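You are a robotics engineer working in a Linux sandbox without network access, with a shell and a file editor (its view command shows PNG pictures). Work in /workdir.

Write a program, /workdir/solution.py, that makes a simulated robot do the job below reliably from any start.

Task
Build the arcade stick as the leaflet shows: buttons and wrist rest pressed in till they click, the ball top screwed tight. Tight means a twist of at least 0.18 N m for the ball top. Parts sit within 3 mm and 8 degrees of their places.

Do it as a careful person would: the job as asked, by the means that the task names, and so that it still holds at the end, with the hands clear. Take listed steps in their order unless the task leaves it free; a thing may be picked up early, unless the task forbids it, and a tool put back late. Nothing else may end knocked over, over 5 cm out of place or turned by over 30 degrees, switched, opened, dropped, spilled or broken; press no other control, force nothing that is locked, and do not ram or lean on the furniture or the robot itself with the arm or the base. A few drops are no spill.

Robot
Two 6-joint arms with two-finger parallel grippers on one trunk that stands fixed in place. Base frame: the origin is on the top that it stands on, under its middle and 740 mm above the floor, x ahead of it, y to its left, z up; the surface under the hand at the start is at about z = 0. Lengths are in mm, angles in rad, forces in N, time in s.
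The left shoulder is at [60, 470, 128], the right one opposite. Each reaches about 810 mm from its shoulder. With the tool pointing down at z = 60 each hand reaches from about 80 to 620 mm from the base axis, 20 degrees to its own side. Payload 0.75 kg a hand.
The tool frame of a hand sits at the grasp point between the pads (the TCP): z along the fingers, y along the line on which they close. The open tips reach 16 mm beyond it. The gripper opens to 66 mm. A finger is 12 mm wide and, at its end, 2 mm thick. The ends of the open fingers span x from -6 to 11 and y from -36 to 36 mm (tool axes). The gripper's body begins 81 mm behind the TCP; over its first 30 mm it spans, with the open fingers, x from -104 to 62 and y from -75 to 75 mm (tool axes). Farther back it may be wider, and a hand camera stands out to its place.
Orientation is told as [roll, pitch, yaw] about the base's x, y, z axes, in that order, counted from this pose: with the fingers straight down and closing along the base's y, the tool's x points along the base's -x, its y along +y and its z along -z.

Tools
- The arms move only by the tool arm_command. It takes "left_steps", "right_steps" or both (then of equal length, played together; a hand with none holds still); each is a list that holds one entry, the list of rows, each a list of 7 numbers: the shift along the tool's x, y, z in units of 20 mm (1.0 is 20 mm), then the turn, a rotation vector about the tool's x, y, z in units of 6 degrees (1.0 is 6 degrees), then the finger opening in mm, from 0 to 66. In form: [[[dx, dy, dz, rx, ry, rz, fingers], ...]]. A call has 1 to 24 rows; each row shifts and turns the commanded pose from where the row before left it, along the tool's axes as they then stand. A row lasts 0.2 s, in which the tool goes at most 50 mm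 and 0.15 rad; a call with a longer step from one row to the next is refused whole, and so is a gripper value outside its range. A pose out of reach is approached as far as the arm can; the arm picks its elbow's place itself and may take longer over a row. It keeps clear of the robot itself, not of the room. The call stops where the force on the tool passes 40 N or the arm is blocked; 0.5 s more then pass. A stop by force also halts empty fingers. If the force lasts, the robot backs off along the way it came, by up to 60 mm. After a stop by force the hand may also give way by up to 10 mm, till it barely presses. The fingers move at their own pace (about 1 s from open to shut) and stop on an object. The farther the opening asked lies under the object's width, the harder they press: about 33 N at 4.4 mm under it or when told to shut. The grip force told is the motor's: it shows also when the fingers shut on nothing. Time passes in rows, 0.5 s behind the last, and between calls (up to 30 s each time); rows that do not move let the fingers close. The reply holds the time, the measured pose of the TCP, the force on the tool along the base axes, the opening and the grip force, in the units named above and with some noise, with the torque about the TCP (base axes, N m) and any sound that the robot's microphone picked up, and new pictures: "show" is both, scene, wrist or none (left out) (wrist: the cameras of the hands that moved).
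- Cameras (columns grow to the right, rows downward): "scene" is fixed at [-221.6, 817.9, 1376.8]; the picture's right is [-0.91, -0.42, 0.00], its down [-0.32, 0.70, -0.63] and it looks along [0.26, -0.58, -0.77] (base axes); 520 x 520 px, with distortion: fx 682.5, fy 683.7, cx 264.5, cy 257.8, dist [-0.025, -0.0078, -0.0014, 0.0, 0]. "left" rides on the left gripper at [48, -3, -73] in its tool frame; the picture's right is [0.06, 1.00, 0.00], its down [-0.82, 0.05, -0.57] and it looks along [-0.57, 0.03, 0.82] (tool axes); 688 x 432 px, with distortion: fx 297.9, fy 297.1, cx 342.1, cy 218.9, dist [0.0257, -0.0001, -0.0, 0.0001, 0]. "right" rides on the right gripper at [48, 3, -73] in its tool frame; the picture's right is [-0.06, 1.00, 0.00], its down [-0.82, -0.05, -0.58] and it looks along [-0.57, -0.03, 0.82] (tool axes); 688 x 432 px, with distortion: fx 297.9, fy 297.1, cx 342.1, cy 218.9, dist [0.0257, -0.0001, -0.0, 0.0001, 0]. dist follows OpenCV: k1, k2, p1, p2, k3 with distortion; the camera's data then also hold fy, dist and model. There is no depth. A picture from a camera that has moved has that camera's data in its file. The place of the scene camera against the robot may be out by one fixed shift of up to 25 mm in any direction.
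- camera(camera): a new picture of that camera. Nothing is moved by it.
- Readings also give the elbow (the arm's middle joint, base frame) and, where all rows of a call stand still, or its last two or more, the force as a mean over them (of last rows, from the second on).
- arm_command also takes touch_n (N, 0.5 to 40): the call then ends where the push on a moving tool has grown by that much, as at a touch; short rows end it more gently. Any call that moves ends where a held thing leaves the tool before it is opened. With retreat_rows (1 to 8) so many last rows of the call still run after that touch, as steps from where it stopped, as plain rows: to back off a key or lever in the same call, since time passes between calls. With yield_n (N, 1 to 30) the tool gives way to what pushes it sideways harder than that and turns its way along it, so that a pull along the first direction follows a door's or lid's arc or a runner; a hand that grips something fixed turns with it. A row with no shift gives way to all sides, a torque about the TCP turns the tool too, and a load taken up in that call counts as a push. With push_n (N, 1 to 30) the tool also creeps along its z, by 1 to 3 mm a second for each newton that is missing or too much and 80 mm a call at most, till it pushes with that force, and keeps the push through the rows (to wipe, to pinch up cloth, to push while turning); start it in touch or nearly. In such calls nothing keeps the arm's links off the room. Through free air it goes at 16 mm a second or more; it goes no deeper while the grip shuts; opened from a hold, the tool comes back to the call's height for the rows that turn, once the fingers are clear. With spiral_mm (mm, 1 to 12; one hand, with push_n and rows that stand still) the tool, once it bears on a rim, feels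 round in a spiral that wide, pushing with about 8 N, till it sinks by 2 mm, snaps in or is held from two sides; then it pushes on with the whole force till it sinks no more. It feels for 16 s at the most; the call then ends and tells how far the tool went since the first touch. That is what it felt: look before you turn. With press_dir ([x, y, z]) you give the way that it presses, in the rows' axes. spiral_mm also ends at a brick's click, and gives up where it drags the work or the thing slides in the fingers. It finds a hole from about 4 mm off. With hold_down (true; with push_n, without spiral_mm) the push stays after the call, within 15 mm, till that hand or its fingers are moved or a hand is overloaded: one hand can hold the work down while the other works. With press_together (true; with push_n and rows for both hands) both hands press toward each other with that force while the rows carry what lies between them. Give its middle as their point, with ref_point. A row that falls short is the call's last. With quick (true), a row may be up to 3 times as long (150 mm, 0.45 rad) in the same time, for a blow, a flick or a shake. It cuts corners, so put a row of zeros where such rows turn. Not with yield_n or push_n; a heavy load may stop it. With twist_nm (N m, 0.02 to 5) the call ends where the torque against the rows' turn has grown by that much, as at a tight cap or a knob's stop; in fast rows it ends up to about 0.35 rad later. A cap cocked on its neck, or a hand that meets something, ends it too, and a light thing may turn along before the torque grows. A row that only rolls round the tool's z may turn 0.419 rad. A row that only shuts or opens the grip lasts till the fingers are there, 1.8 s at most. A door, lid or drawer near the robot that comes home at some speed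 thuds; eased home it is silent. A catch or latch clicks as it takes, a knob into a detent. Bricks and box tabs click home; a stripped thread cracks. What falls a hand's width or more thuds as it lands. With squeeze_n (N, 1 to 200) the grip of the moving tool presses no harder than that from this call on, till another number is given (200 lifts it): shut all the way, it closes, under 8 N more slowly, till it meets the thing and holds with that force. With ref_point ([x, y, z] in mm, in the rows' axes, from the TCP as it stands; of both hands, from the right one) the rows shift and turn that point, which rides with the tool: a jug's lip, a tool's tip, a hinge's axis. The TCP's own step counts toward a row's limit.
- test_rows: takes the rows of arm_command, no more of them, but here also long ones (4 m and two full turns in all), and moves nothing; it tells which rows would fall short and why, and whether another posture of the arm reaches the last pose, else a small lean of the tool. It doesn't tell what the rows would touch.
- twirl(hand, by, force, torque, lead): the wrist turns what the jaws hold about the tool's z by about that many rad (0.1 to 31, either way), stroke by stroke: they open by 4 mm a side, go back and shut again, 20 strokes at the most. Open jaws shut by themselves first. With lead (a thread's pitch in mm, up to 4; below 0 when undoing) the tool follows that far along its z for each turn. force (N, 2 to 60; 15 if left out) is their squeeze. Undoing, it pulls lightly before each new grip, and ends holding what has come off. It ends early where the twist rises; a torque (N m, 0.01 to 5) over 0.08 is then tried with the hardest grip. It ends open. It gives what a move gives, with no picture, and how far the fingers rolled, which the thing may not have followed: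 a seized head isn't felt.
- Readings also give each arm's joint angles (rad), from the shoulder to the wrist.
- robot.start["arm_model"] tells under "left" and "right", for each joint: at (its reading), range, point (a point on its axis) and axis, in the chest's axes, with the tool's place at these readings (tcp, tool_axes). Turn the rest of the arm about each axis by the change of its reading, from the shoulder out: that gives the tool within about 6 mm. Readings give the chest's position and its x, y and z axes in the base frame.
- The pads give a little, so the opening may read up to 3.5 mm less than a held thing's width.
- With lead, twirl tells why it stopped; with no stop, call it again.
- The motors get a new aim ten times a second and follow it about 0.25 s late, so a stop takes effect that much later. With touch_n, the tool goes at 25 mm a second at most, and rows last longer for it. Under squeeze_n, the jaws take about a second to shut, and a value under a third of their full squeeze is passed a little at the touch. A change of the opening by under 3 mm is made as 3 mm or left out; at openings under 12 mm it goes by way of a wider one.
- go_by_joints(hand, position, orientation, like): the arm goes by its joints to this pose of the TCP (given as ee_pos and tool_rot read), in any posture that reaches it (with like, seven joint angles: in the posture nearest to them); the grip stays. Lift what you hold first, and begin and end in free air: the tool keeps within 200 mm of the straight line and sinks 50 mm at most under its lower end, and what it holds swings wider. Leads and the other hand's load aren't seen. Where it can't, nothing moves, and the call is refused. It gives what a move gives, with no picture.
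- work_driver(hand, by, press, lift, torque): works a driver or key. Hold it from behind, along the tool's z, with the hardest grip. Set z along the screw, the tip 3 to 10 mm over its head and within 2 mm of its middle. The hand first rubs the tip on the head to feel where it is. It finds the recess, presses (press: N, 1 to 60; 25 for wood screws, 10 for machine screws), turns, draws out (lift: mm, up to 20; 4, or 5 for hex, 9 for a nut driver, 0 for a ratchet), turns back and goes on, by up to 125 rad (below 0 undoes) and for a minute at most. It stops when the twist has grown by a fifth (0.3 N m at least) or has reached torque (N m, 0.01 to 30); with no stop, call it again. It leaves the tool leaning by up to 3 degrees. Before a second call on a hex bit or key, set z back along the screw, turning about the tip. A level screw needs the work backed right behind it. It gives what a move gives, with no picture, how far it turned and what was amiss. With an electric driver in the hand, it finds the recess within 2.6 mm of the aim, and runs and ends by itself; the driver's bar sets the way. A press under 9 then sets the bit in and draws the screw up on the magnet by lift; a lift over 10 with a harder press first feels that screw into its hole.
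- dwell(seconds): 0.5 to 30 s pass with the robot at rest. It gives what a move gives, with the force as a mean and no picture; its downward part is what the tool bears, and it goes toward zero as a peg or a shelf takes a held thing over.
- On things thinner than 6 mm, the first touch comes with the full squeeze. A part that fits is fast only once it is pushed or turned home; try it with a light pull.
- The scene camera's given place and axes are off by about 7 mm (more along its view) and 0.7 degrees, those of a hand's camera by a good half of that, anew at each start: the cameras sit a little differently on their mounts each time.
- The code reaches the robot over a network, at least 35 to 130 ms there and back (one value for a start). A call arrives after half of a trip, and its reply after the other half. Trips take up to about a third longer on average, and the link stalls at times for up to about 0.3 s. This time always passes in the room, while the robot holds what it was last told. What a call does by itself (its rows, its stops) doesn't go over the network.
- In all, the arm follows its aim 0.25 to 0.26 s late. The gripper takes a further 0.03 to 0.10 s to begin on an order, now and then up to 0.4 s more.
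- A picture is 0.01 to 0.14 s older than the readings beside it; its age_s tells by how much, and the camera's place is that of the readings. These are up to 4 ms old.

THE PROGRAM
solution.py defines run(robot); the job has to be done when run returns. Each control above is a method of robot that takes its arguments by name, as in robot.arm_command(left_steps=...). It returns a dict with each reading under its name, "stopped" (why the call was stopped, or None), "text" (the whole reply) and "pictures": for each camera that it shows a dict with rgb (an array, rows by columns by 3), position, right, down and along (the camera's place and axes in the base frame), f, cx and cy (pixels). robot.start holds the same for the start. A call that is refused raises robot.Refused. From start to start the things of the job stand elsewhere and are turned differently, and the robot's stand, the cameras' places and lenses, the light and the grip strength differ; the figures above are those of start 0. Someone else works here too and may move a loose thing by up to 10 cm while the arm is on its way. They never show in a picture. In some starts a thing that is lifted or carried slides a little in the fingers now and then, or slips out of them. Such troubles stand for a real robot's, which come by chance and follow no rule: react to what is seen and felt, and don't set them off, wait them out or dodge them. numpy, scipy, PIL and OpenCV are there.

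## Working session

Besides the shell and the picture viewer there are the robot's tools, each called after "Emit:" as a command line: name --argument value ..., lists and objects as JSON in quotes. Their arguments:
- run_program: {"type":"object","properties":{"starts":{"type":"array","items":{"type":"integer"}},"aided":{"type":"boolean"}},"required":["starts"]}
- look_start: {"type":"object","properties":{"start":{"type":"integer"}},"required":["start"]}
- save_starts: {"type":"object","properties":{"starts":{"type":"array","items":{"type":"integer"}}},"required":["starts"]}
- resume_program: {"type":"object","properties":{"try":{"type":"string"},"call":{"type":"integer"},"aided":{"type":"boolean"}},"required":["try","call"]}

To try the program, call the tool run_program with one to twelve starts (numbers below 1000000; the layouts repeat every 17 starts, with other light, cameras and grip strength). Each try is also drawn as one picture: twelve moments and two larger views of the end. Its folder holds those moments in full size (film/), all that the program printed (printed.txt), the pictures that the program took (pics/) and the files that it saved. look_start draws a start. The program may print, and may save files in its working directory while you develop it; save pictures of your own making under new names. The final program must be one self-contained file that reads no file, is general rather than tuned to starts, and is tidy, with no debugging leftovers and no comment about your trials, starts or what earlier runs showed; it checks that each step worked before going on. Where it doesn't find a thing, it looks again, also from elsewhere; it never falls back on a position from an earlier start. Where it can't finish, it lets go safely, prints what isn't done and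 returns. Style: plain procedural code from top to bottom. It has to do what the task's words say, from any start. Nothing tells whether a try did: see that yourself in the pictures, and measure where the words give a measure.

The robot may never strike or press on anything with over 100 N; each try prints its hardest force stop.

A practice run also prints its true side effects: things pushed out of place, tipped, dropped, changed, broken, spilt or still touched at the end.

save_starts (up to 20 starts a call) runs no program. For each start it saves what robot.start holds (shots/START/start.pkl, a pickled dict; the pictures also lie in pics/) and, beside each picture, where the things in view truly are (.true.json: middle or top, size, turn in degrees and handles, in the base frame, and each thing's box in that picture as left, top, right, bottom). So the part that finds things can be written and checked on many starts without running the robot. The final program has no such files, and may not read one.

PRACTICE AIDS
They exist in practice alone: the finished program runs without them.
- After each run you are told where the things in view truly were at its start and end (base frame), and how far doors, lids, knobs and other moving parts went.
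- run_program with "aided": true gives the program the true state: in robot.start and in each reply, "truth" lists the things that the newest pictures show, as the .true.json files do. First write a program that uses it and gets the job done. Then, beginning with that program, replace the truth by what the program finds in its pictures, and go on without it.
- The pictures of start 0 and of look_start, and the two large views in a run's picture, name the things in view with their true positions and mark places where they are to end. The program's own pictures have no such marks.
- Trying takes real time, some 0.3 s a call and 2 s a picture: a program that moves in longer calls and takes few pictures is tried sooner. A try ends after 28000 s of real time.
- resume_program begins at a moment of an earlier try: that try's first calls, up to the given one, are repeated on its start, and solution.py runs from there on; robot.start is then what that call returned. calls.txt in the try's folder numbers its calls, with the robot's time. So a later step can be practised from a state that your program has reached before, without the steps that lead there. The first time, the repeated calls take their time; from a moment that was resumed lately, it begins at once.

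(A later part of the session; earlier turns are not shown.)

```bash
cd /workdir; cat dev/src/40_case.py dev/src/50_parts.py
```

```text
# ---------------------------------------------------------------- the case

# The case's frame lies in the middle of its top, x along its length with the lever on the left.
CASE_TOP = 50.0
CASE_HALF = np.array([130.0, 90.0])
BOX_CORNERS = np.array([(-1, -1, 0), (1, -1, 0), (1, 1, 0), (-1, 1, 0)]) * np.r_[CASE_HALF, 0]
LEVER = np.array([-78.0, 8.0, 0.0])
SHAFT_HEIGHT = 37.0
RECESS = np.array([0.0, -66.0, 0.0])
# The leaflet's buttons in its order: colour, place and radius of the hole.
BUTTONS = [("white", (-45, 67), 12), ("green", (-8, 67), 12),
           ("blue", (20, 16), 15), ("yellow", (54, 30), 15), ("red", (91, 30), 15),
           ("red", (14, -22), 15), ("blue", (49, -8), 15), ("yellow", (86, -8), 15)]


def case_edges():
    """Edges on the case's top: points, directions to their brighter side, and what they belong to."""
    points, normals, names = [], [], []

    def circle(name, centre, radius, count, sense):
        points.append(np.r_[centre[:2], 0] + radius * spokes(count))
        normals.append(sense * spokes(count))
        names.extend([name] * count)

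    def outline(name, corners, spacing, sense, trim):
        for start, end in zip(corners, np.roll(corners, -1, axis=0)):
            count = max(2, int(np.linalg.norm(end - start) / spacing))
            points.append(start + np.linspace(trim, 1 - trim, count)[:, None] * (end - start))
            normals.append(np.tile(sense * np.cross(unit(end - start), UP), (count, 1)))
            names.extend([name] * count)

    corners = np.array([(-1, -1, 0), (1, -1, 0), (1, 1, 0), (-1, 1, 0)], float)
    for index, (_, place, radius) in enumerate(BUTTONS):
        circle(f"hole {index}", place, radius - 0.22, 24, 1)
    circle("ring", LEVER, 38.8, 48, 1)
    circle("ring", LEVER, 40.9, 48, -1)
    for way in spokes(8):
        across = 4 * np.cross(UP, way)
        outline("mark", LEVER + np.array([27.4 * way - across, 36.4 * way, 27.4 * way + across]), 9, -1, 0.35)
    for corner in corners:
        circle("mark", corner * (119.2, 79.2, 0), 2.95, 6, -1)
    outline("recess", RECESS + corners * (99.9, 14.95, 0), 6, 1, 0.06)
    outline("rim", corners * np.r_[CASE_HALF, 0], 8, 1, 0.09)
    return np.vstack(points), np.vstack(normals), np.array(names)


def fit_case(view, case, searches, parts=()):
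    """Fits the case's edges from a guess of its pose; gives the pose, the matched edges and their share."""
    image = colours(view)
    shade, orange = np.sqrt(image.mean(axis=2)) / 4, (image[..., 0] - image[..., 2]) / 80
    in_sight = clear_of_fingers(view) & ~cover(view, [(part["kind"], view["tool"] @ part["hold"])
                                                     for part in parts if part["hold"] is not None])
    built = [part for part in parts if part["built"]]
    clear = in_sight & ~cover(view, [(part["kind"], case @ pose(part["seat"])) for part in built])
    caps = [part for part in built if part["kind"] in GROOVES
            and np.linalg.norm(carry(case, part["seat"]) - view["camera"][:3, 3]) < 190]
    points, bright, names = case_edges()
    eye = carry(inverse(case), view["camera"][:3, 3])
    usable = ~((names == "rim") & (((eye - points) * bright).sum(axis=1) > 0))
    points, bright, names = points[usable], bright[usable], names[usable]
    pivot = pose(carry(inverse(case), view["tool"][:3, 3]) * (1, 1, 0))
    guess, change = case @ pivot, np.zeros(6)

    def placed(values):
        return nudged(guess, values) @ inverse(pivot)

    for search in searches:
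        case = placed(change)
        pixels, normals = edge_normals(view, carry(case, points), np.cross(bright, UP) @ case[:3, :3].T)
        offsets = np.arange(-search, search + 0.1, 0.5)
        strength = np.where((names == "ring")[:, None], rises(orange, pixels, normals, offsets),
                            rises(shade, pixels, normals, offsets))
        offset, height = peaks(strength, offsets)
        shown = inside(clear, pixels)
        good = shown & (height > 0.05)
        edges, count = (points[good], (pixels + normals * offset[:, None])[good], normals[good]), shown.sum()
        for cap in caps:
            (spots, found, across), more = match_groove(view, cap["kind"], case @ pose(cap["seat"]), offsets, in_sight)
            edges, count = joined(edges, (spots + cap["seat"], found, across)), count + more
        change = robust_fit(lambda values: misses(view, edges, frame=placed(values)),
                            lambda values: values * (0.1 if search > 4 else 0.3), change, max(search / 6, 0.35))
    close = np.abs(misses(view, edges, frame=placed(change))) < 0.8
    return placed(change), tuple(part[close] for part in edges), close.sum() / max(count, 1)


def guess_case(views):
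    """A rough pose of the case: a dark slab with an orange ring, sought in the views laid out level."""
    dark, ring = np.zeros((2, *MAP_SHAPE), np.float32)
    for view in views:
        image, known = level_map(view, colours(view), CASE_TOP)
        red, green, blue = image.transpose(2, 0, 1) + 4
        dark += known * np.where(blue > 0.88 * red, np.where(green < 170, 1.0, 0.0), -1.0)
        thin = cv2.morphologyEx((red - green) / (red + green), cv2.MORPH_TOPHAT, np.ones((4, 4), np.uint8))
        ring += known * np.clip(thin - 0.04, 0, 0.1) * 10

    def slab_and_ring(along, across):
        beyond = np.maximum(np.abs(along) - CASE_HALF[0], np.abs(across) - CASE_HALF[1])
        return [np.where(beyond < 0, 1.0, np.where(beyond < 25, -1.0, 0.0)),
                6 * np.exp(-0.5 * ((np.hypot(along - LEVER[0], across - LEVER[1]) - 40) / 12) ** 2)]

    return shifted(best_placement([dark, ring], slab_and_ring, 195, range(0, 360, 4))[1], CASE_TOP * UP)


def seek_case(view, case, parts=()):
    """Fits the case where its guessed pose or the camera's may be far out; None if it is not seen."""
    tool = pose(view["tool"][:3, 3])
    tries = [np.zeros(6)] + [sign * step for step in np.diag([14, 14, 0, 4, 4, 6])[[0, 1, 3, 4, 5]] for sign in (1, -1)]
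    for change in tries:
        fit = fit_case(view, nudged(tool, change) @ inverse(tool) @ case, (24, 18, 12, 8, 5, 3, 2, 2), parts)
        if fit[2] > 0.6 and len(fit[1][0]) > 130:
            return fit
    return None


def find_finger_edges(view, search):
    points, tangents = finger_edges(view["width"])
    pixels, normals = edge_normals(view, points, tangents, view["mount"])
    offsets = np.arange(-search, search + 0.1, 0.5)
    offset, height = peaks(rises(np.sqrt(colours(view).mean(axis=2)) / 4, pixels, normals, offsets), offsets)
    good = (height > 0.3) & inside(np.ones(view["picture"]["rgb"].shape[:2], bool), pixels)
    return points[good], (pixels + normals * offset[:, None])[good], normals[good]


def renew_views(views):
    for view in views:
        view["mount"] = view["arm"]["mount"]
        view["tool"] = forward(view["arm"], view["joints"] + view["arm"]["offsets"])[0]
        view["camera"] = view["tool"] @ view["mount"]


def calibrate_mount(arm, views):
    """Finds where the camera sits on the hand from the fingers' outline."""
    shift = np.zeros(3)
    for search in (36, 24, 14, 8, 4, 2):
        for view in views:
            view["fingers"] = find_finger_edges(view, search)
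        shift = robust_fit(lambda by: np.concatenate([misses(view, view["fingers"], shifted(arm["given_mount"], by))
                                                      for view in views]),
                           lambda by: by / 2, shift, max(search / 5, 0.4))
        arm["mount"] = shifted(arm["given_mount"], shift)
        renew_views(views)


def calibrate(arms, views, case):
    """Finds the joints' offsets, the cameras' mounts and the case's pose that explain all matched edges."""
    def unpack(values):
        mounts = {arm["name"]: (np.radians(part[:6]), nudged(arm["given_mount"], part[6:]))
                  for arm, part in zip(arms, values[3:].reshape(-1, 12))}
        return flat_pose(values[0], values[1], CASE_TOP, np.radians(values[2])), mounts

    def errors(values):
        frame, mounts = unpack(values)
        result = [values[3:] / np.tile([3, 1.5, 1.5, 3, 3, 3, 4, 4, 4, 0.3, 0.3, 0.3], len(arms))]
        for view in views:
            offsets, mount = mounts[view["arm"]["name"]]
            result.append(misses(view, view["fingers"], mount) / 2)
            if "edges" in view:
                camera = forward(view["arm"], view["joints"] + offsets)[0] @ mount
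                result.append(misses(view, view["edges"], camera, frame) / 2.5)
        return np.concatenate(result)

    start = [case[0, 3], case[1, 3], np.degrees(yaw_of(case))]
    for arm in arms:
        start += [*np.degrees(arm["offsets"]), *(arm["mount"] - arm["given_mount"])[:3, 3], 0, 0, 0]
    case, mounts = unpack(least_squares(errors, start, loss="soft_l1", f_scale=0.5, max_nfev=30).x)
    for arm in arms:
        arm["offsets"], arm["mount"] = mounts[arm["name"]]
    renew_views(views)
    return case


# ---------------------------------------------------------------- the parts

# A part's frame lies in its middle with z up as it is built in. Round parts: (radius, z) along the outline.
PROFILES = {
    "arcade button": [(14.3, -12.2), (16.4, 4.0), (16.4, 7.4), (12.4, 11.4), (8.0, 12.2)],
    "menu button": [(11.3, -12.2), (13.4, 4.0), (13.4, 7.4), (9.4, 11.4), (6.0, 12.2)],
    "sleeve": [(6.5, -13.4), (6.5, 13.4)],
    "dust disc": [(19.0, -1.0), (19.0, 1.0)],
    "ball top": [(17 * np.cos(angle), max(17 * np.sin(angle), -16.0)) for angle in np.radians(np.arange(-85, 90, 10))],
}
CLOUDS = {kind: np.vstack([radius * spokes(60) + z * UP for radius, z in profile]) for kind, profile in PROFILES.items()}
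# The radius and the height of the dark line round a button's cap.
GROOVES, GROOVE_HEIGHT = {"arcade button": 12.8, "menu button": 9.8}, 7.4
REST_HALF = np.array([99.5, 14.5, 8.0])
BOARD_HALF = np.array([95.0, 28.0, 6.0])
PEG_SHOULDER, PEG_TOP, PEG_SPACING = 27.0, 34.0, 62.0
CLOUDS["wrist rest"] = np.array(list(product((-1, 1), repeat=3))) * REST_HALF
# Mixes of red, green and blue in which each colour stands out from wood and from the case.
MIXES = {"red": (1, -1, 0), "orange": (1, -1, 0), "yellow": (0.4, 0.5, -1.2), "green": (-1, 1.4, -0.4),
         "blue": (-0.8, 0, 1), "white": (-0.3, 0, 1), "black": (-0.5, -0.5, 0)}


def hull(kind, spacing=7):
    """Points on a part's surface."""
    if kind == "wrist rest":
        return np.array(list(product(np.linspace(-1, 1, 15), (-1, 1), (-1, 1)))) * REST_HALF
    return CLOUDS[kind][::spacing]


def colour_mask(view, colour):
    image = colours(view)
    red, green, blue = image.transpose(2, 0, 1)
    total = red + green + blue + 20
    if colour == "white":
        return (blue > 0.745 * red) & (green > 0.88 * red) & (blue < 1.1 * red) & (total > np.where(blue < 0.93 * red, 280, 520))
    if colour == "black":
        return (total < 0.55 * cv2.morphologyEx(total, cv2.MORPH_CLOSE, np.ones((45, 45), np.uint8))) & (total < 200)
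    return {"red": (red - np.maximum(green, blue) > 0.27 * total) & (green - blue < 0.09 * total),
            "orange": (red - green > 0.17 * total) & (green - blue > 0.07 * total),
            "yellow": (np.minimum(red, green) - blue > 0.21 * total) & (red - green < 0.17 * total),
            "green": green - np.maximum(red, blue) > 0.09 * total,
            "blue": blue - np.maximum(red, green) > 0.13 * total}[colour]


def layers(view, colour):
    """The picture in the colour's mix, the colour's mask and the mask of what the fingers leave clear."""
    if colour not in view["layers"]:
        clear = clear_of_fingers(view, 2)
        view["layers"][colour] = (colours(view) @ np.float32(MIXES[colour]), colour_mask(view, colour) & clear, clear)
    return view["layers"][colour]


def log_shade(view):
    if "shade" not in view["layers"]:
        view["layers"]["shade"] = np.log(colours(view).sum(axis=2) + 20)
    return view["layers"]["shade"]


def rest_outline(view, frame):
    """Points of the wrist rest's orange pad that make its outline, and the direction of each edge."""
    shoulder = np.array([(0.0, 0.5)] + [(2.5 * np.cos(a) - 2.5, 5.5 + 2.5 * np.sin(a)) for a in np.radians(np.arange(0, 91, 15))])
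    points, tangents = [], []
    for across, along, count in ((1, 0, 22), (0, 1, 6)):
        for side, station in product((1, -1), np.linspace(-1, 1, count) * (REST_HALF[along] - 6)):
            section = np.zeros((len(shoulder), 3))
            section[:, along], section[:, across] = station, side * (REST_HALF[across] - (0.8, 0.4)[across] + shoulder[:, 0])
            section[:, 2] = shoulder[:, 1]
            points.append(section)
            tangents.append(np.cross(UP, side * np.eye(3)[across]))
    points = np.array(points)
    normals = edge_normals(view, carry(frame, points[:, -1]), -np.array(tangents) @ frame[:3, :3].T)[1]
    reach = (project(view, carry(frame, points)).reshape(len(points), -1, 2) * normals[:, None]).sum(axis=2)
    return points[np.arange(len(points)), reach.argmax(axis=1)], normals


def outline(view, kind, frame):
    """Points of a part that make its outline in a view, and the outward normals there."""
    if kind == "wrist rest":
        return rest_outline(view, frame)
    cloud, normals = CLOUDS[kind], spokes(48)[:, :2]
    if "button" in kind and "held" not in view and angle_between(view["camera"][:3, 3] - frame[:3, 3], frame[:3, 2]) < 1.05:
        cloud = cloud[cloud[:, 2] > 0]
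    points = cloud[(project(view, carry(frame, cloud)) @ normals.T).argmax(axis=0)]
    if kind == "sleeve":
        flanks = np.flatnonzero(points[:, 2] != np.roll(points[:, 2], 1))
        points = np.vstack([points[::2]] + [points[flanks] * (1, 1, share) for share in np.linspace(-0.8, 0.8, 10)])
        normals = np.vstack([normals[::2]] + [normals[flanks]] * 10)
    return points, normals


def unblocked(view, points):
    """Which points neither the case nor the wrist rest hides."""
    result = np.ones(len(points), bool)
    for frame, half in view.get("blocks", ()):
        eye, ends = carry(inverse(frame), view["camera"][:3, 3]), carry(inverse(frame), points)
        crossings = np.array([(side * half - eye) / (ends - eye + 1e-9) for side in (-1, 1)])
        enter, leave = crossings.min(axis=0).max(axis=1), crossings.max(axis=0).min(axis=1)
        result &= (enter > leave) | ((1 - enter) * np.linalg.norm(ends - eye, axis=1) < 5) | (np.abs(ends) < half).all(axis=1)
    return result


def cover(view, things):
    """Mask of the pixels that parts, given by kind and pose, cover."""
    mask = np.zeros(view["picture"]["rgb"].shape[:2], np.uint8)
    for kind, frame in things:
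        pixels = project(view, carry(frame, hull(kind, 1) * (1 + 2 / np.abs(CLOUDS[kind]).max(axis=0))))
        if (pixels[:, 0] > -1e4).any():
            cv2.fillConvexPoly(mask, cv2.convexHull(pixels[pixels[:, 0] > -1e4].astype(np.int32)), 1)
    return mask > 0


def match_groove(view, kind, frame, offsets, clear):
    """Matches the near half of the dark line round a button's cap; gives the matched edges and how many points show."""
    ways = spokes(48)[spokes(48) @ unit(carry(inverse(frame), view["camera"][:3, 3]) * (1, 1, 0)) > 0.1]
    points = GROOVES[kind] * ways + GROOVE_HEIGHT * UP
    pixels, normals = edge_normals(view, carry(frame, points), np.cross(ways, UP) @ frame[:3, :3].T)
    before, line, after = (sample(log_shade(view), pixels[:, None] + normals[:, None] * (offsets + by)[:, None])
                           for by in (-2.5, 0, 2.5))
    offset, depth = peaks((before + after) / 2 - line - np.abs(before - after) / 3, offsets)
    good = inside(clear, pixels) & (depth > 0.06)
    return (points[good], (pixels + normals * offset[:, None])[good], normals[good]), inside(clear, pixels).sum()


def match_outline(view, part, frame, search):
    """Matches a part's outline to the picture; gives the matched edges and how many points show."""
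    image, _, clear = layers(view, part["colour"])
    points, normals = outline(view, part["kind"], frame)
    pixels, offsets = project(view, carry(frame, points)), np.arange(-search, search + 0.1, 0.5)
    offset, height = peaks(-rises(image, pixels, normals, offsets), offsets)
    found = pixels + normals * offset[:, None]
    shown = inside(clear, pixels + normals) & inside(clear, pixels - normals) & unblocked(view, carry(frame, points))
    good = shown & inside(clear, found + normals) & (height > 6)
    edges = (points[good], found[good], normals[good])
    if "held" in view and part["kind"] in GROOVES:
        line, count = match_groove(view, part["kind"], frame, offsets, clear)
        return joined(edges, line), shown.sum() + count
    return edges, shown.sum()


def fit_part(views, part, frame, slack, searches):
    """Fits a part's outline in the views; slack tells how far (mm, degrees) its pose may be from the guess.

    Gives the pose and, for each view, how many points of the outline fit and how many show."""
    free, change = np.flatnonzero(slack), np.zeros(np.count_nonzero(slack))

    def placed(values):
        return nudged(frame, np.eye(6)[free].T @ values)

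    for search in searches:
        matches = [match_outline(view, part, placed(change), search) for view in views]

        def errors(values):
            moved = placed(values)
            return np.concatenate([misses(view, edges, frame=moved) for view, (edges, _) in zip(views, matches)])

        change = robust_fit(errors, lambda values: 2 * values / np.array(slack)[free], change, max(search / 5, 0.5))
    return placed(change), np.array([((np.abs(misses(view, edges, frame=placed(change))) < 1.0).sum(), shown)
                                     for view, (edges, shown) in zip(views, matches)])


def filling(view, part, frame):
    """The share of a part's silhouette that has its colour, less that of a band round it."""
    _, mask, clear = layers(view, part["colour"])
    points, normals = outline(view, part["kind"], frame)
    shown = unblocked(view, carry(frame, points))
    pixels, normals, middle = project(view, carry(frame, points))[shown], normals[shown], project(view, frame[:3, 3])
    inner = np.vstack([middle + share * (pixels - 1.5 * normals - middle) for share in (0.55, 0.7, 0.85)])
    shares = [inside(mask, spots).sum() / max(inside(clear, spots).sum(), 1) for spots in (inner, pixels + 4 * normals)]
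    return shares[0] - shares[1]


def lying(kind, spot, floor, axis):
    """The pose of a part with this axis that rests over a spot on a floor."""
    axes = turn_onto(UP, unit(np.array(axis, float)))
    return pose((spot[0], spot[1], floor - (CLOUDS[kind] @ axes.T)[:, 2].min()), axes)


def has_heading(kind, frame):
    """Whether a resting part's outline changes as it turns on the table."""
    return kind == "wrist rest" or (kind != "ball top" and abs(frame[2, 2]) < 0.7)


def showing(views, part, frame):
    """The views in which a part at this pose would show, the nearest first."""
    spots = carry(frame, 8 * spokes(8))
    views = [view for view in views
             if (inside(layers(view, part["colour"])[2], project(view, spots), 6) & unblocked(view, spots)).mean() > 0.6]
    if part["kind"] == "sleeve":
        # Seen nearly end on, the sleeve's glossy flank mirrors the table.
        views = [view for view in views if abs(unit(view["camera"][:3, 3] - frame[:3, 3]) @ frame[:3, 2]) < 0.93] or views
    return sorted(views, key=lambda view: np.linalg.norm(view["camera"][:3, 3] - frame[:3, 3]))[:4]


def groove(view, frame):
    """How much darker the line is where an arcade button's cap would meet its rim."""
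    eye = carry(inverse(frame), view["camera"][:3, 3])
    ways = spokes(36)[spokes(36) @ unit(eye * (1, 1, 0)) > -0.2]
    points = ways[:, None] * np.arange(7.0, 16.6, 0.5)[:, None] + GROOVE_HEIGHT * UP
    shade = sample(log_shade(view), project(view, carry(frame, points)).reshape(len(ways), -1, 2))
    dips = np.minimum(np.maximum.accumulate(shade, axis=1), np.maximum.accumulate(shade[:, ::-1], axis=1)[:, ::-1]) - shade
    return np.percentile(dips[:, 5:].max(axis=1), 35)


def judge(views, part, frame):
    """Fits a resting part from a guess of its pose; gives a mark for the fit, 1 at best, and the pose."""
    views = showing(views, part, frame)
    likely = [view for view in views if filling(view, part, frame) > 0.15]
    if len(likely) < max(1, min(2, len(views) - 1)):
        return 0.0, frame
    turns = has_heading(part["kind"], frame)
    frame, marks = fit_part(likely, part, frame, (10, 10, 0.2 if part["kind"] == "wrist rest" else 1.5, 0, 0, 20 * turns), (7, 4, 2.5))[0], []
    for view in likely:
        own, ((fit, shown),) = fit_part([view], part, frame, (2, 2, 0, 0, 0, turns), (3, 2))
        marks.append(fit / (shown + 3) * max(filling(view, part, own), 0) ** 0.5)
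    mark = sum(sorted(marks)[-2:]) / min(len(views), 2)
    if part["colour"] == "red" and frame[2, 2] > 0.7:
        grooved = np.mean([min(groove(view, frame), 0.2) for view in likely]) > 0.085
        mark *= 1.0 if grooved == (part["kind"] == "arcade button") else 0.6
    return mark, frame


def blobs(view, part):
    """The middles of the patches in a view that have a part's colour and about its size."""
    mask = cv2.morphologyEx(layers(view, part["colour"])[1].astype(np.uint8), cv2.MORPH_OPEN, np.ones((3, 3), np.uint8))
    _, _, stats, middles = cv2.connectedComponentsWithStats(mask)
    reach = np.linalg.norm(at_height(view, middles, 15.0) - view["camera"][:3, 3], axis=1) / view["picture"]["f"]
    share = stats[:, cv2.CC_STAT_AREA] * reach ** 2 / np.ptp(CLOUDS[part["kind"]][:, 0]) ** 2
    return middles[1:][(share[1:] > 0.2) & (share[1:] < 6)]


def open_seats(world, part):
    """The poses in which a part would lie loose in the seats that fit it."""
    return [world["case"] @ pose(other["seat"] + 0.5 * UP) for other in world["parts"]
            if other["kind"] == part["kind"] != "ball top" and not other["built"]]


def floor_under(world, spot, part):
    """The height of what a part at this spot stands on: the table, the case, a seat, the wrist rest or a peg."""
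    rest = world["rest"]["frame"]
    for seat in open_seats(world, part):
        if np.linalg.norm(seat[:2, 3] - spot[:2]) < 5:
            return carry(seat, CLOUDS[part["kind"]])[:, 2].min()
    if part["kind"] == "dust disc" and abs(spot[2] - PEG_SHOULDER) < 8:
        return PEG_SHOULDER
    if part["kind"] != "wrist rest" and rest is not None and (np.abs(carry(inverse(rest), spot)[:2]) < REST_HALF[:2]).all():
        return rest[2, 3] + REST_HALF[2]
    return CASE_TOP * (np.abs(carry(inverse(world["case"]), spot)[:2]) < CASE_HALF).all()


def guesses(world, views, part, upset):
    """Poses that a part might have at the patches of its colour: upright, or upset."""
    kind, tried = part["kind"], []
    axes = [UP] + upset * {"sleeve": [*spokes(12)[:6]], "ball top": [], "dust disc": []}.get(kind, [-UP, *spokes(12) + 0.12 * UP])
    floors = (0.0, 2 * REST_HALF[2], CASE_TOP) + (PEG_SHOULDER,) * (kind == "dust disc")
    for view, floor in product(views, floors):
        for pixel, axis in product(blobs(view, part), axes):
            height = lying(kind, UP, floor, axis)[2, 3]
            spot = at_height(view, pixel, height)[0]
            if abs(floor_under(world, spot, part) - floor) > 5 or not within_job(world, spot):
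                continue
            if floor == CASE_TOP and at_seat(world, spot, part):
                continue
            if not any(np.linalg.norm(spot - other) < 5 and way is axis for other, way in tried):
                tried.append((spot, axis))
                yield lying(kind, spot, floor, axis)


def at_seat(world, spot, part):
    """Whether a spot lies over a built-in part or, for a black part, over any of the case's dark hollows."""
    local = carry(inverse(world["case"]), spot)[:2]
    return any((np.abs(local - other["seat"][:2]) < (REST_HALF[:2] + 4 if other is world["rest"] else 15)).all()
               for other in world["parts"] if other["built"] or part["colour"] == "black")


def within_job(world, spot):
    """Whether a spot is in the arms' reach and clear of the leaflet and of other work."""
    column, row = np.round((spot[:2] - MAP_CORNER) / MAP_CELL).astype(int)
    return np.hypot(*spot[:2]) < 720 and 0 <= row < MAP_SHAPE[0] and 0 <= column < MAP_SHAPE[1] and world["clutter"][row, column] < 18


def candidates(world, views, part, upset):
    """Marks and poses of what looks like a part in the views."""
    if part["kind"] == "wrist rest":
        return [judge(views, part, guess_rest(views))]
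    seats = open_seats(world, part) if upset and any(other["built"] or "last seen" in other for other in world["parts"]) else []
    return [judge(views, part, frame) for frame in [*guesses(world, views, part, upset), *seats]]


def guess_rest(views):
    seen, known = np.zeros((2, *MAP_SHAPE), np.float32)
    for view in views:
        mask, clear = level_map(view, layers(view, "orange")[1].astype(np.float32), 13.0)
        seen, known = seen + mask * clear, known + clear
    return best_bar((seen - 0.3 * known) / (known + 0.2), REST_HALF)


def find_board(views):
    """The pose of the peg board, whose wood is redder than the table's."""
    tint, known = np.zeros((2, *MAP_SHAPE), np.float32)
    for view in views:
        image, clear = level_map(view, colours(view), 2 * BOARD_HALF[2])
        red, green, blue = image.transpose(2, 0, 1) + 2
        clear &= (blue < 0.73 * red) & (blue > 0.35 * red) & (green > 0.74 * red) & (green > 50)
        tint, known = tint + clear * (red - green) / (red + green), known + clear
    tint /= known + 1e-3
    return best_bar(np.clip(tint - np.median(tint[known > 0]), 0, 0.035), BOARD_HALF)


def best_bar(evidence, half):
    """The pose on the table at which a box of this half size covers the most evidence and has the least round it."""
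    def bar(along, across):
        beyond = np.maximum(np.abs(along) - half[0], np.abs(across) - half[1])
        return [np.where(beyond < 0, 1.0, np.where(beyond < 15, -1.0, 0.0))]

    return shifted(best_placement([evidence], bar, 120, range(0, 180, 2))[1], half[2] * UP)


def list_parts():
    """The parts in the leaflet's order, each with its seat in the case's frame."""
    parts = [(f"{colour} {kind}", kind, colour, (*place, -4.0))
             for colour, place, radius in BUTTONS for kind in ["arcade button" if radius > 13 else "menu button"]]
    parts += [("wrist rest", "wrist rest", "orange", RECESS + (0, 0, 4.0)), ("sleeve", "sleeve", "black", LEVER + (0, 0, 13.4)),
              ("dust disc", "dust disc", "white", LEVER + (0, 0, 1.0)), ("ball top", "ball top", "red", LEVER + (0, 0, 43.0))]
    return [{"name": name, "kind": kind, "colour": colour, "seat": np.array(seat, float), "frame": None, "hold": None, "built": False, "blocked": [],
             "edges": f"hole {index}" if "button" in kind else "recess" if kind == "wrist rest" else ""}
            for index, (name, kind, colour, seat) in enumerate(parts)]


def mark_blocks(world, views):
    rest = world["rest"]["frame"]
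    for view in views:
        view["blocks"] = [(shifted(world["case"], -CASE_TOP / 2 * UP), np.r_[CASE_HALF, CASE_TOP / 2])]
        view["blocks"] += [] if rest is None else [(rest, REST_HALF)]


def is_taken(world, colour, frame):
    """Whether a pose belongs to another part, or proved to be no part when seen from close by."""
    others = [part["frame"] for part in world["parts"] if part["colour"] == colour and part["frame"] is not None]
    return any(np.linalg.norm(other[:3, 3] - frame[:3, 3]) < 24 for other in others)


def find_parts(world, views, wanted):
    """Gives the wanted parts that have no pose the poses that fit best in the views."""
    for rests, upset, least in ((True, False, 0.4), (False, False, 0.62), (False, True, 0.5)):
        mark_blocks(world, views)
        missing = [part for part in wanted if part["frame"] is None and (part["kind"] == "wrist rest") == rests]
        found = [(mark * (1.0 if frame[2, 2] > 0.7 else 0.85), kind, colour, frame)
                 for kind, colour in sorted({(part["kind"], part["colour"]) for part in missing})
                 for mark, frame in candidates(world, views, {"kind": kind, "colour": colour}, upset)]
        for mark, kind, colour, frame in sorted(found, key=lambda entry: -entry[0]):
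            takers = [part for part in missing if part["frame"] is None and (part["kind"], part["colour"]) == (kind, colour)]
            if mark > least and takers and not is_taken(world, colour, frame):
                takers[0]["frame"], takers[0]["mark"] = frame, mark
```

```bash
cd /workdir; cat dev/src/55_room.py dev/src/60_survey.py
```

```text
# ---------------------------------------------------------------- room for the hands

LEAFLET_HALF, LEAFLET_DEPTH, LEAFLET_HEIGHT = 210.0, 195.0, 265.0
MARGINS = (0, 1, 2, 3, 5, 8)
WAYPOINTS = {"right": (290, -230, 100), "left": (290, 150, 100)}


def map_clutter(views, case):
    """A height map of what is not part of the job, and how far to the right the wall stands."""
    wood, paper, known = np.zeros((3, *MAP_SHAPE), np.float32)
    for view in views:
        image, clear = level_map(view, colours(view), 0.0)
        red, green, blue = image.transpose(2, 0, 1) + 2
        clear &= np.linalg.norm(MAP_SPOTS - view["camera"][:3, 3], axis=2) < 2.3 * view["camera"][2, 3]
        wood += clear & (blue < 0.73 * red) & (blue > 0.45 * red) & (green > 0.8 * red) & (green > 50)
        paper += clear & (blue > 0.74 * red) & (green > 0.88 * red) & (green > 90)
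        known += clear
    other = (wood < 0.3 * known) | (known == 0)
    other &= ~(np.abs(carry(inverse(case), MAP_SPOTS)[..., :2]) < CASE_HALF + 25).all(axis=2)
    other = cv2.medianBlur(other.astype(np.uint8), 11)
    for operation, size in ((cv2.MORPH_OPEN, 19), (cv2.MORPH_CLOSE, 31)):
        other = cv2.morphologyEx(other, operation, np.ones((size, size), np.uint8))
    heights = other * np.clip(cv2.distanceTransform(other, cv2.DIST_L2, 5) * MAP_CELL * 5 - 90, 20, 120)

    def foot(along, across):
        beyond = np.maximum(np.abs(along - 25) - 25, np.abs(across) - LEAFLET_HALF)
        return [1.0 * (beyond < 0), 1.0 * (beyond > 0) * (beyond < 15) * (along < 30) - (beyond < 0)]

    score, leaflet = best_placement([paper / (known + 0.1), wood / (known + 0.1)], foot, 235, range(-40, 41))
    if score > 800:
        along, across, _ = carry(inverse(leaflet), MAP_SPOTS).transpose(2, 0, 1)
        under = (along > 0) & (along < LEAFLET_DEPTH) & (np.abs(across) < LEAFLET_HALF + 3)
        heights[(along > -90) & (along < LEAFLET_DEPTH) & (np.abs(across) < LEAFLET_HALF + 90) & (paper > 0)] = 0
        heights[(along > -90) & (along < 0) & (np.abs(across) < LEAFLET_HALF + 40)] = 0
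        heights = np.where(under, np.minimum(2 * along + 8, LEAFLET_HEIGHT), heights)
    strip = (np.abs(MAP_SPOTS[0, :, 0] - 330) < 110)
    bare = wood[:, strip].sum(axis=1) > 0.5 * known[:, strip].sum(axis=1)
    wall = max(-MAP_SPOTS[np.argmax(np.convolve(bare, np.ones(5), "valid") == 5), 0, 1], 590.0)
    heights[(np.hypot(MAP_SPOTS[..., 0], MAP_SPOTS[..., 1]) < 42) | (MAP_SPOTS[..., 1] < 5 - wall)] = 600
    return heights, wall


def map_heights(world, without=None):
    """Height maps of all things but one part, widened by each of the margins."""
    heights = world["clutter"].copy()

    def add(frame, corners, top):
        cells = (carry(frame, corners)[:, :2] - MAP_CORNER) / MAP_CELL
        patch = cv2.fillConvexPoly(np.zeros(MAP_SHAPE, np.uint8), cv2.convexHull(np.round(16 * cells).astype(np.int32)), 1, shift=4)
        heights[patch > 0] = np.maximum(heights[patch > 0], top)

    add(world["case"], BOX_CORNERS, CASE_TOP)
    add(world["case"], LEVER + 4 * spokes(8), CASE_TOP + SHAFT_HEIGHT)
    add(world["board"], np.sign(BOX_CORNERS) * BOARD_HALF, 2 * BOARD_HALF[2])
    for peg in (-1, 1):
        add(world["board"], 5 * spokes(8) + (peg * PEG_SPACING, 0, 0), PEG_TOP)
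    for part in world["parts"]:
        frame = world["case"] @ pose(part["seat"]) if part["built"] else part["frame"]
        if part is not without and frame is not None:
            points = carry(frame, CLOUDS[part["kind"]])
            for top in np.unique(np.ceil(points[:, 2] / 4) * 4)[-3:]:
                add(pose(), points[points[:, 2] > top - 4], min(top, points[:, 2].max()))
    return [cv2.dilate(heights, cv2.getStructuringElement(cv2.MORPH_ELLIPSE, (2 * cells + 1,) * 2)) for cells in MARGINS]


def hand_points(opening):
    """Points on the hand's hull in the tool frame."""
    points = []
    for back, side, along, out in product((0, 6, 12, 20, 28, 38, 50, 65, 80), (1, -1), (0, 0.5, 1), (0, 1)):
        points.append(((1 - along) * (-1.5 - 0.36 * back) + along * (8.1 + 0.25 * back),
                       side * (opening / 2 + (2.7 + 0.4 * back if out else 0.1 * back)), 15.8 - back))
    for xs, ys, zs in (((-60, -30, 0, 31, 62), (-75, -50, -25, 0, 25, 50, 75), (-81, -111)),
                       ((-104, -82), (-50, -25, 0, 25, 50), (-95, -130)), ((40, 66), (-22, 0, 22), (-62,)),
                       ((-55, 55), (-45, 45), (-150, -200, -240))):
        points += product(xs, ys, zs)
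    return np.array(points, float)


def room_for(maps, points):
    """How many of the margins fit between these points and the things on the table."""
    cells = np.clip(np.round((points[:, :2] - MAP_CORNER) / MAP_CELL).astype(int), 0, np.array(MAP_SHAPE[::-1]) - 1)
    return sum((points[:, 2] > heights[cells[:, 1], cells[:, 0]]).all() for heights in maps)


def lifted(arm, frame, height):
    """A pose raised to a height, and drawn in or out as far as the arm's reach needs."""
    reach = wrist_reach(arm, frame) * (1, 1, 0)
    inward = unit(reach) * np.sign(340 - np.linalg.norm(reach))
    for back in range(0, 160, 8):
        goal = shifted(frame, max(height - frame[2, 3], 0) * UP + back * inward)
        if posture(arm, goal) is not None:
            return goal
    return None


def way_is_free(arm, maps, points, start, end):
    joints = [posture(arm, frame) + arm["offsets"] for frame in (start, end)]
    for frame in path_between(arm, *joints, 15.0):
        wrist = wrist_reach(arm, frame)
        if (room_for(maps[-2:], carry(frame, points) - 10 * UP) == 0
                or np.linalg.norm(wrist) > REACH + 10 or np.hypot(*wrist[:2]) < 90):
            return False
    return True


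def travel(world, arm, goal, part=None):
    """Takes the hand, with the part that it holds, up, across and down to a pose, no higher than it must."""
    maps, points, start = map_heights(world, part), hand_points(max(arm["width"], arm["grip"])), tool_pose(arm)
    if part is not None:
        points = np.vstack([points, carry(part["hold"], hull(part["kind"]))])
    if room_for(maps[:1], carry(goal, points)) == 0:
        return False
    waypoint = pose(WAYPOINTS[arm["name"]], tool_axes(0.0))
    for via, height in product(([], [waypoint]), range(int(min(start[2, 3], goal[2, 3])), 340, 15)):
        stops = [lifted(arm, frame, height) for frame in [start, *via, goal]]
        if all(stop is not None for stop in stops) and all(way_is_free(arm, maps, points, *leg) for leg in zip(stops, stops[1:])):
            for stop in stops + [goal]:
                if not np.allclose(stop, start, atol=0.01) and not move(arm, stop, 20.0 if stop is goal else 35.0):
                    withdraw(arm, 30 * UP)
                    return False
                start = stop
            return True
    return False


# ---------------------------------------------------------------- looking round

# Places of the tool (x, y, z, yaw, pitch) from which each camera surveys its part of the table.
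LOOKOUTS = {
    "right": [(350, -180, 270, -1.2, 0.35), (350, -110, 270, -1.2, 0.35), (210, -250, 270, -1.2, 0.35),
              (150, -250, 270, -0.6, 0.35), (210, -110, 270, 0.0, 0.35), (210, -320, 270, 0.6, 0.35)],
    "left": [(280, 240, 270, -0.6, 0.35), (280, 170, 270, 0.0, 0.35), (210, 100, 270, 0.0, 0.6),
             (210, 30, 270, 0.6, 0.35)],
}
VARIATIONS = (0.0, 1.0, -1.0)
PARKING = {"right": (300, -440, 250), "left": (280, 400, 260)}


def park(arm):
    rise(arm)
    move(arm, pose(PARKING[arm["name"]], tool_axes(0.0)))


def rise(arm):
    goal = lifted(arm, tool_pose(arm), TRAVEL_HEIGHT)
    if tool_pose(arm)[2, 3] < TRAVEL_HEIGHT - 15 and goal is not None:
        move(arm, goal, 25)


def facing(arm, spot, axes, distance):
    """The tool's pose with these axes at which its camera looks at a spot from a distance."""
    return pose(spot - axes @ (arm["mount"][:3, 3] + distance * arm["mount"][:3, 2]), axes)


def sweep(arm, variation=0.0):
    views = []
    rise(arm)
    for x, y, z, yaw, pitch in LOOKOUTS[arm["name"]]:
        place = (x + 30 * variation, y - 25 * variation, z - 30 * abs(variation))
        goal = lifted(arm, pose(place, tool_axes(yaw + 0.7 * variation, pitch)), 0.0)
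        if goal is not None and move(arm, goal):
            views.append(look(arm))
    return views


def balance_colours(arm, views):
    """Takes the camera's colour cast from the wood of the table."""
    seen = []
    for view in views:
        image, known = level_map(view, view["picture"]["rgb"], 0.0)
        seen.append(image[known & (np.abs(MAP_SPOTS[..., :2] - (260, -180)) < (180, 320)).all(axis=2)].astype(float))
    seen = np.vstack(seen) + 1
    wood = seen[(seen[:, 0] > 1.1 * seen[:, 2]) & (seen[:, 1] > 0.72 * seen[:, 0]) & (seen[:, 1] > 60)]
    arm["gains"] = np.array([1.13, 1.0, 0.72]) / np.median(wood / wood[:, 1:2], axis=0)


def look_at_case(arm, case, count):
    """Looks at the case from postures that differ as much as they can."""
    options, taken, views = [], [arm["joints"]], []
    for yaw, pitch, roll, distance in product(np.arange(-2.2, 1.9, 0.4), (-0.45, -0.2, 0.1, 0.4), (-0.2, 0.2), (230, 290, 360)):
        goal = facing(arm, case[:3, 3] + 25 * np.array([np.cos(yaw), np.sin(yaw), 0]), tool_axes(yaw, pitch, roll), distance)
        x, y, z = goal[:3, 3]
        if z > TRAVEL_HEIGHT - 15 and 100 < x < 400 and np.hypot(x, y) > 170:
            joints = posture(arm, goal)
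            if joints is not None and abs(joints[5]) < 2.0 and joints[2] < 2.3:
                options.append((goal, joints))
    while options and len(views) < count:
        goal, joints = max(options, key=lambda option: min(np.linalg.norm((option[1] - other) * (2, 2, 2, 2, 2, 1)) for other in taken))
        taken.append(joints)
        move(arm, goal)
        views.append(look(arm))
    return views


def match_case(arms, views, case):
    """Matches the case's edges in the views, the surest first, calibrating as it goes."""
    for view in sorted(views, key=lambda view: np.linalg.norm(project(view, case[:3, 3]) - (344, 170))):
        if view.get("tried") or not inside(np.ones((432, 688), bool), project(view, case[:3, 3]))[0]:
            continue
        fit, view["tried"] = seek_case(view, case), True
        if fit is not None:
            view["edges"] = fit[1]
            if not any("edges" in other for other in views if other is not view):
                case = flat_pose(fit[0][0, 3], fit[0][1, 3], CASE_TOP, yaw_of(fit[0]))
            case = calibrate(arms, views, case)
    return case


def survey(right, left):
    """Looks the table over with both hands and calibrates them; gives the views and the case's pose."""
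    for arm in (right, left):
        renew_aim(arm)
    park(left)
    for _ in range(4):
        views, case = [], None
        for arm in (right, left):
            arm["offsets"] = np.zeros(6)
            own = sweep(arm)
            calibrate_mount(arm, own)
            balance_colours(arm, own)
            case = guess_case(own) if case is None else case
            own += look_at_case(arm, case, 3)
            park(arm)
            calibrate_mount(arm, own)
            views += own
            case = match_case([right] if arm is right else [right, left], views, case)
        # A last look with the first hand shows whether the case stood still throughout.
        views += look_at_case(right, case, 1)
        views[-1]["fingers"] = find_finger_edges(views[-1], 2)
        case = match_case([right, left], views, case)
        matched = [view for view in views if "edges" in view]
        if ("edges" in views[-1] and all(sum(view["arm"] is arm for view in matched) > 1 for arm in (right, left))
                and all(np.mean(misses(view, view["edges"], frame=case) ** 2) < 3.5 for view in matched)):
            return views, case
        print("The views of the case do not agree; looking again.")
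    raise Unfinished("the case was not found")


def look_down_at(world, arm, spot, count):
    """Views of a spot from above, with the hand turned another way for each."""
    options, views, yaws = [], [], []
    for yaw, pitch, distance in product(YAWS[::2], (0.5, 0.25, 0.0, -0.3), (230, 300)):
        goal = facing(arm, spot, tool_axes(yaw, pitch), distance)
        cost = ease(arm, goal)
        if cost is not None:
            options.append((cost + 6 * (0.5 - pitch), yaw, goal))
    maps = map_heights(world)
    for _, yaw, goal in sorted(options, key=lambda option: option[0]):
        if (len(views) < count and all(abs(wrapped(yaw - other)) > 0.9 for other in yaws)
                and room_for(maps[-1:], carry(goal, hand_points(OPEN)) - 15 * UP) and travel(world, arm, goal)):
            yaws.append(yaw)
            views.append(look(arm))
    return views


def follow_case(world, views):
    """Keeps track of the case in views that should show it; tells whether one of them did."""
    views = [view for view in views if inside(clear_of_fingers(view), project(view, carry(world["case"], case_edges()[0]))).mean() > 0.4]
    for anew in (False, True):
        guess = guess_case(views) if anew and views else world["case"]
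        for view in views:
            fit = seek_case(view, guess, world["parts"])
            if fit is not None:
                if np.abs(carry(fit[0], BOX_CORNERS) - carry(world["case"], BOX_CORNERS))[:, :2].max() > 5:
                    world["case"] = flat_pose(fit[0][0, 3], fit[0][1, 3], CASE_TOP, yaw_of(fit[0]))
                return True
    return False


def make_way(world, arm):
    """Parks the other arm."""
    other = world["left"] if arm is world["right"] else world["right"]
    goal = pose(PARKING[other["name"]], tool_axes(0.0))
    if np.linalg.norm((tool_pose(other) - goal)[:3, 3]) > 20 and not travel(world, other, goal):
        park(other)


def look_all_over(world, variation):
    """Finds the case and the loose parts afresh with both hands; tells whether the case was seen."""
    views = []
    for arm in (world["left"], world["right"]):
        make_way(world, arm)
        arm["grip"] = OPEN
        views += sweep(arm, variation)
    seen = follow_case(world, views[::-1])
    world["board"] = find_board(views)
    loose = [part for part in world["parts"] if not part["built"]]
    for part in loose:
        part["frame"], part["blocked"] = None, []
    find_parts(world, views, loose)
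    return seen


def find_case_again(world):
    """Looks for a case that is no longer where it was."""
    if not any(look_all_over(world, variation) for variation in VARIATIONS):
        raise Unfinished("the case was not found again")
    world["case lost"] = False


def look_at_spots(world, part, spots, count):
    """Looks for a part from above each of the spots."""
    views = []
    for spot in spots:
        arm = world["right"] if spot[1] < 60 - 0.35 * spot[0] else world["left"]
        make_way(world, arm)
        arm["grip"] = OPEN
        views += look_down_at(world, arm, spot, count)
    follow_case(world, views)
    find_parts(world, views, [part])


def search(world, part):
    """Looks for a part round where it was last seen, then all over the table, close by the case and from elsewhere."""
    if "last seen" in part:
        look_at_spots(world, part, [part["last seen"]], 2)
    for variation in VARIATIONS:
        if part["frame"] is None:
            look_all_over(world, variation)
        if part["frame"] is None:
            ways = spokes(4) @ turn(0.5 * variation * UP).T
            look_at_spots(world, part, carry(world["case"], ways * (170, 130, 0)) * (1, 1, 0), 2)
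    if part["frame"] is None:
        raise Unfinished(f"the {part['name']} was not found")
```

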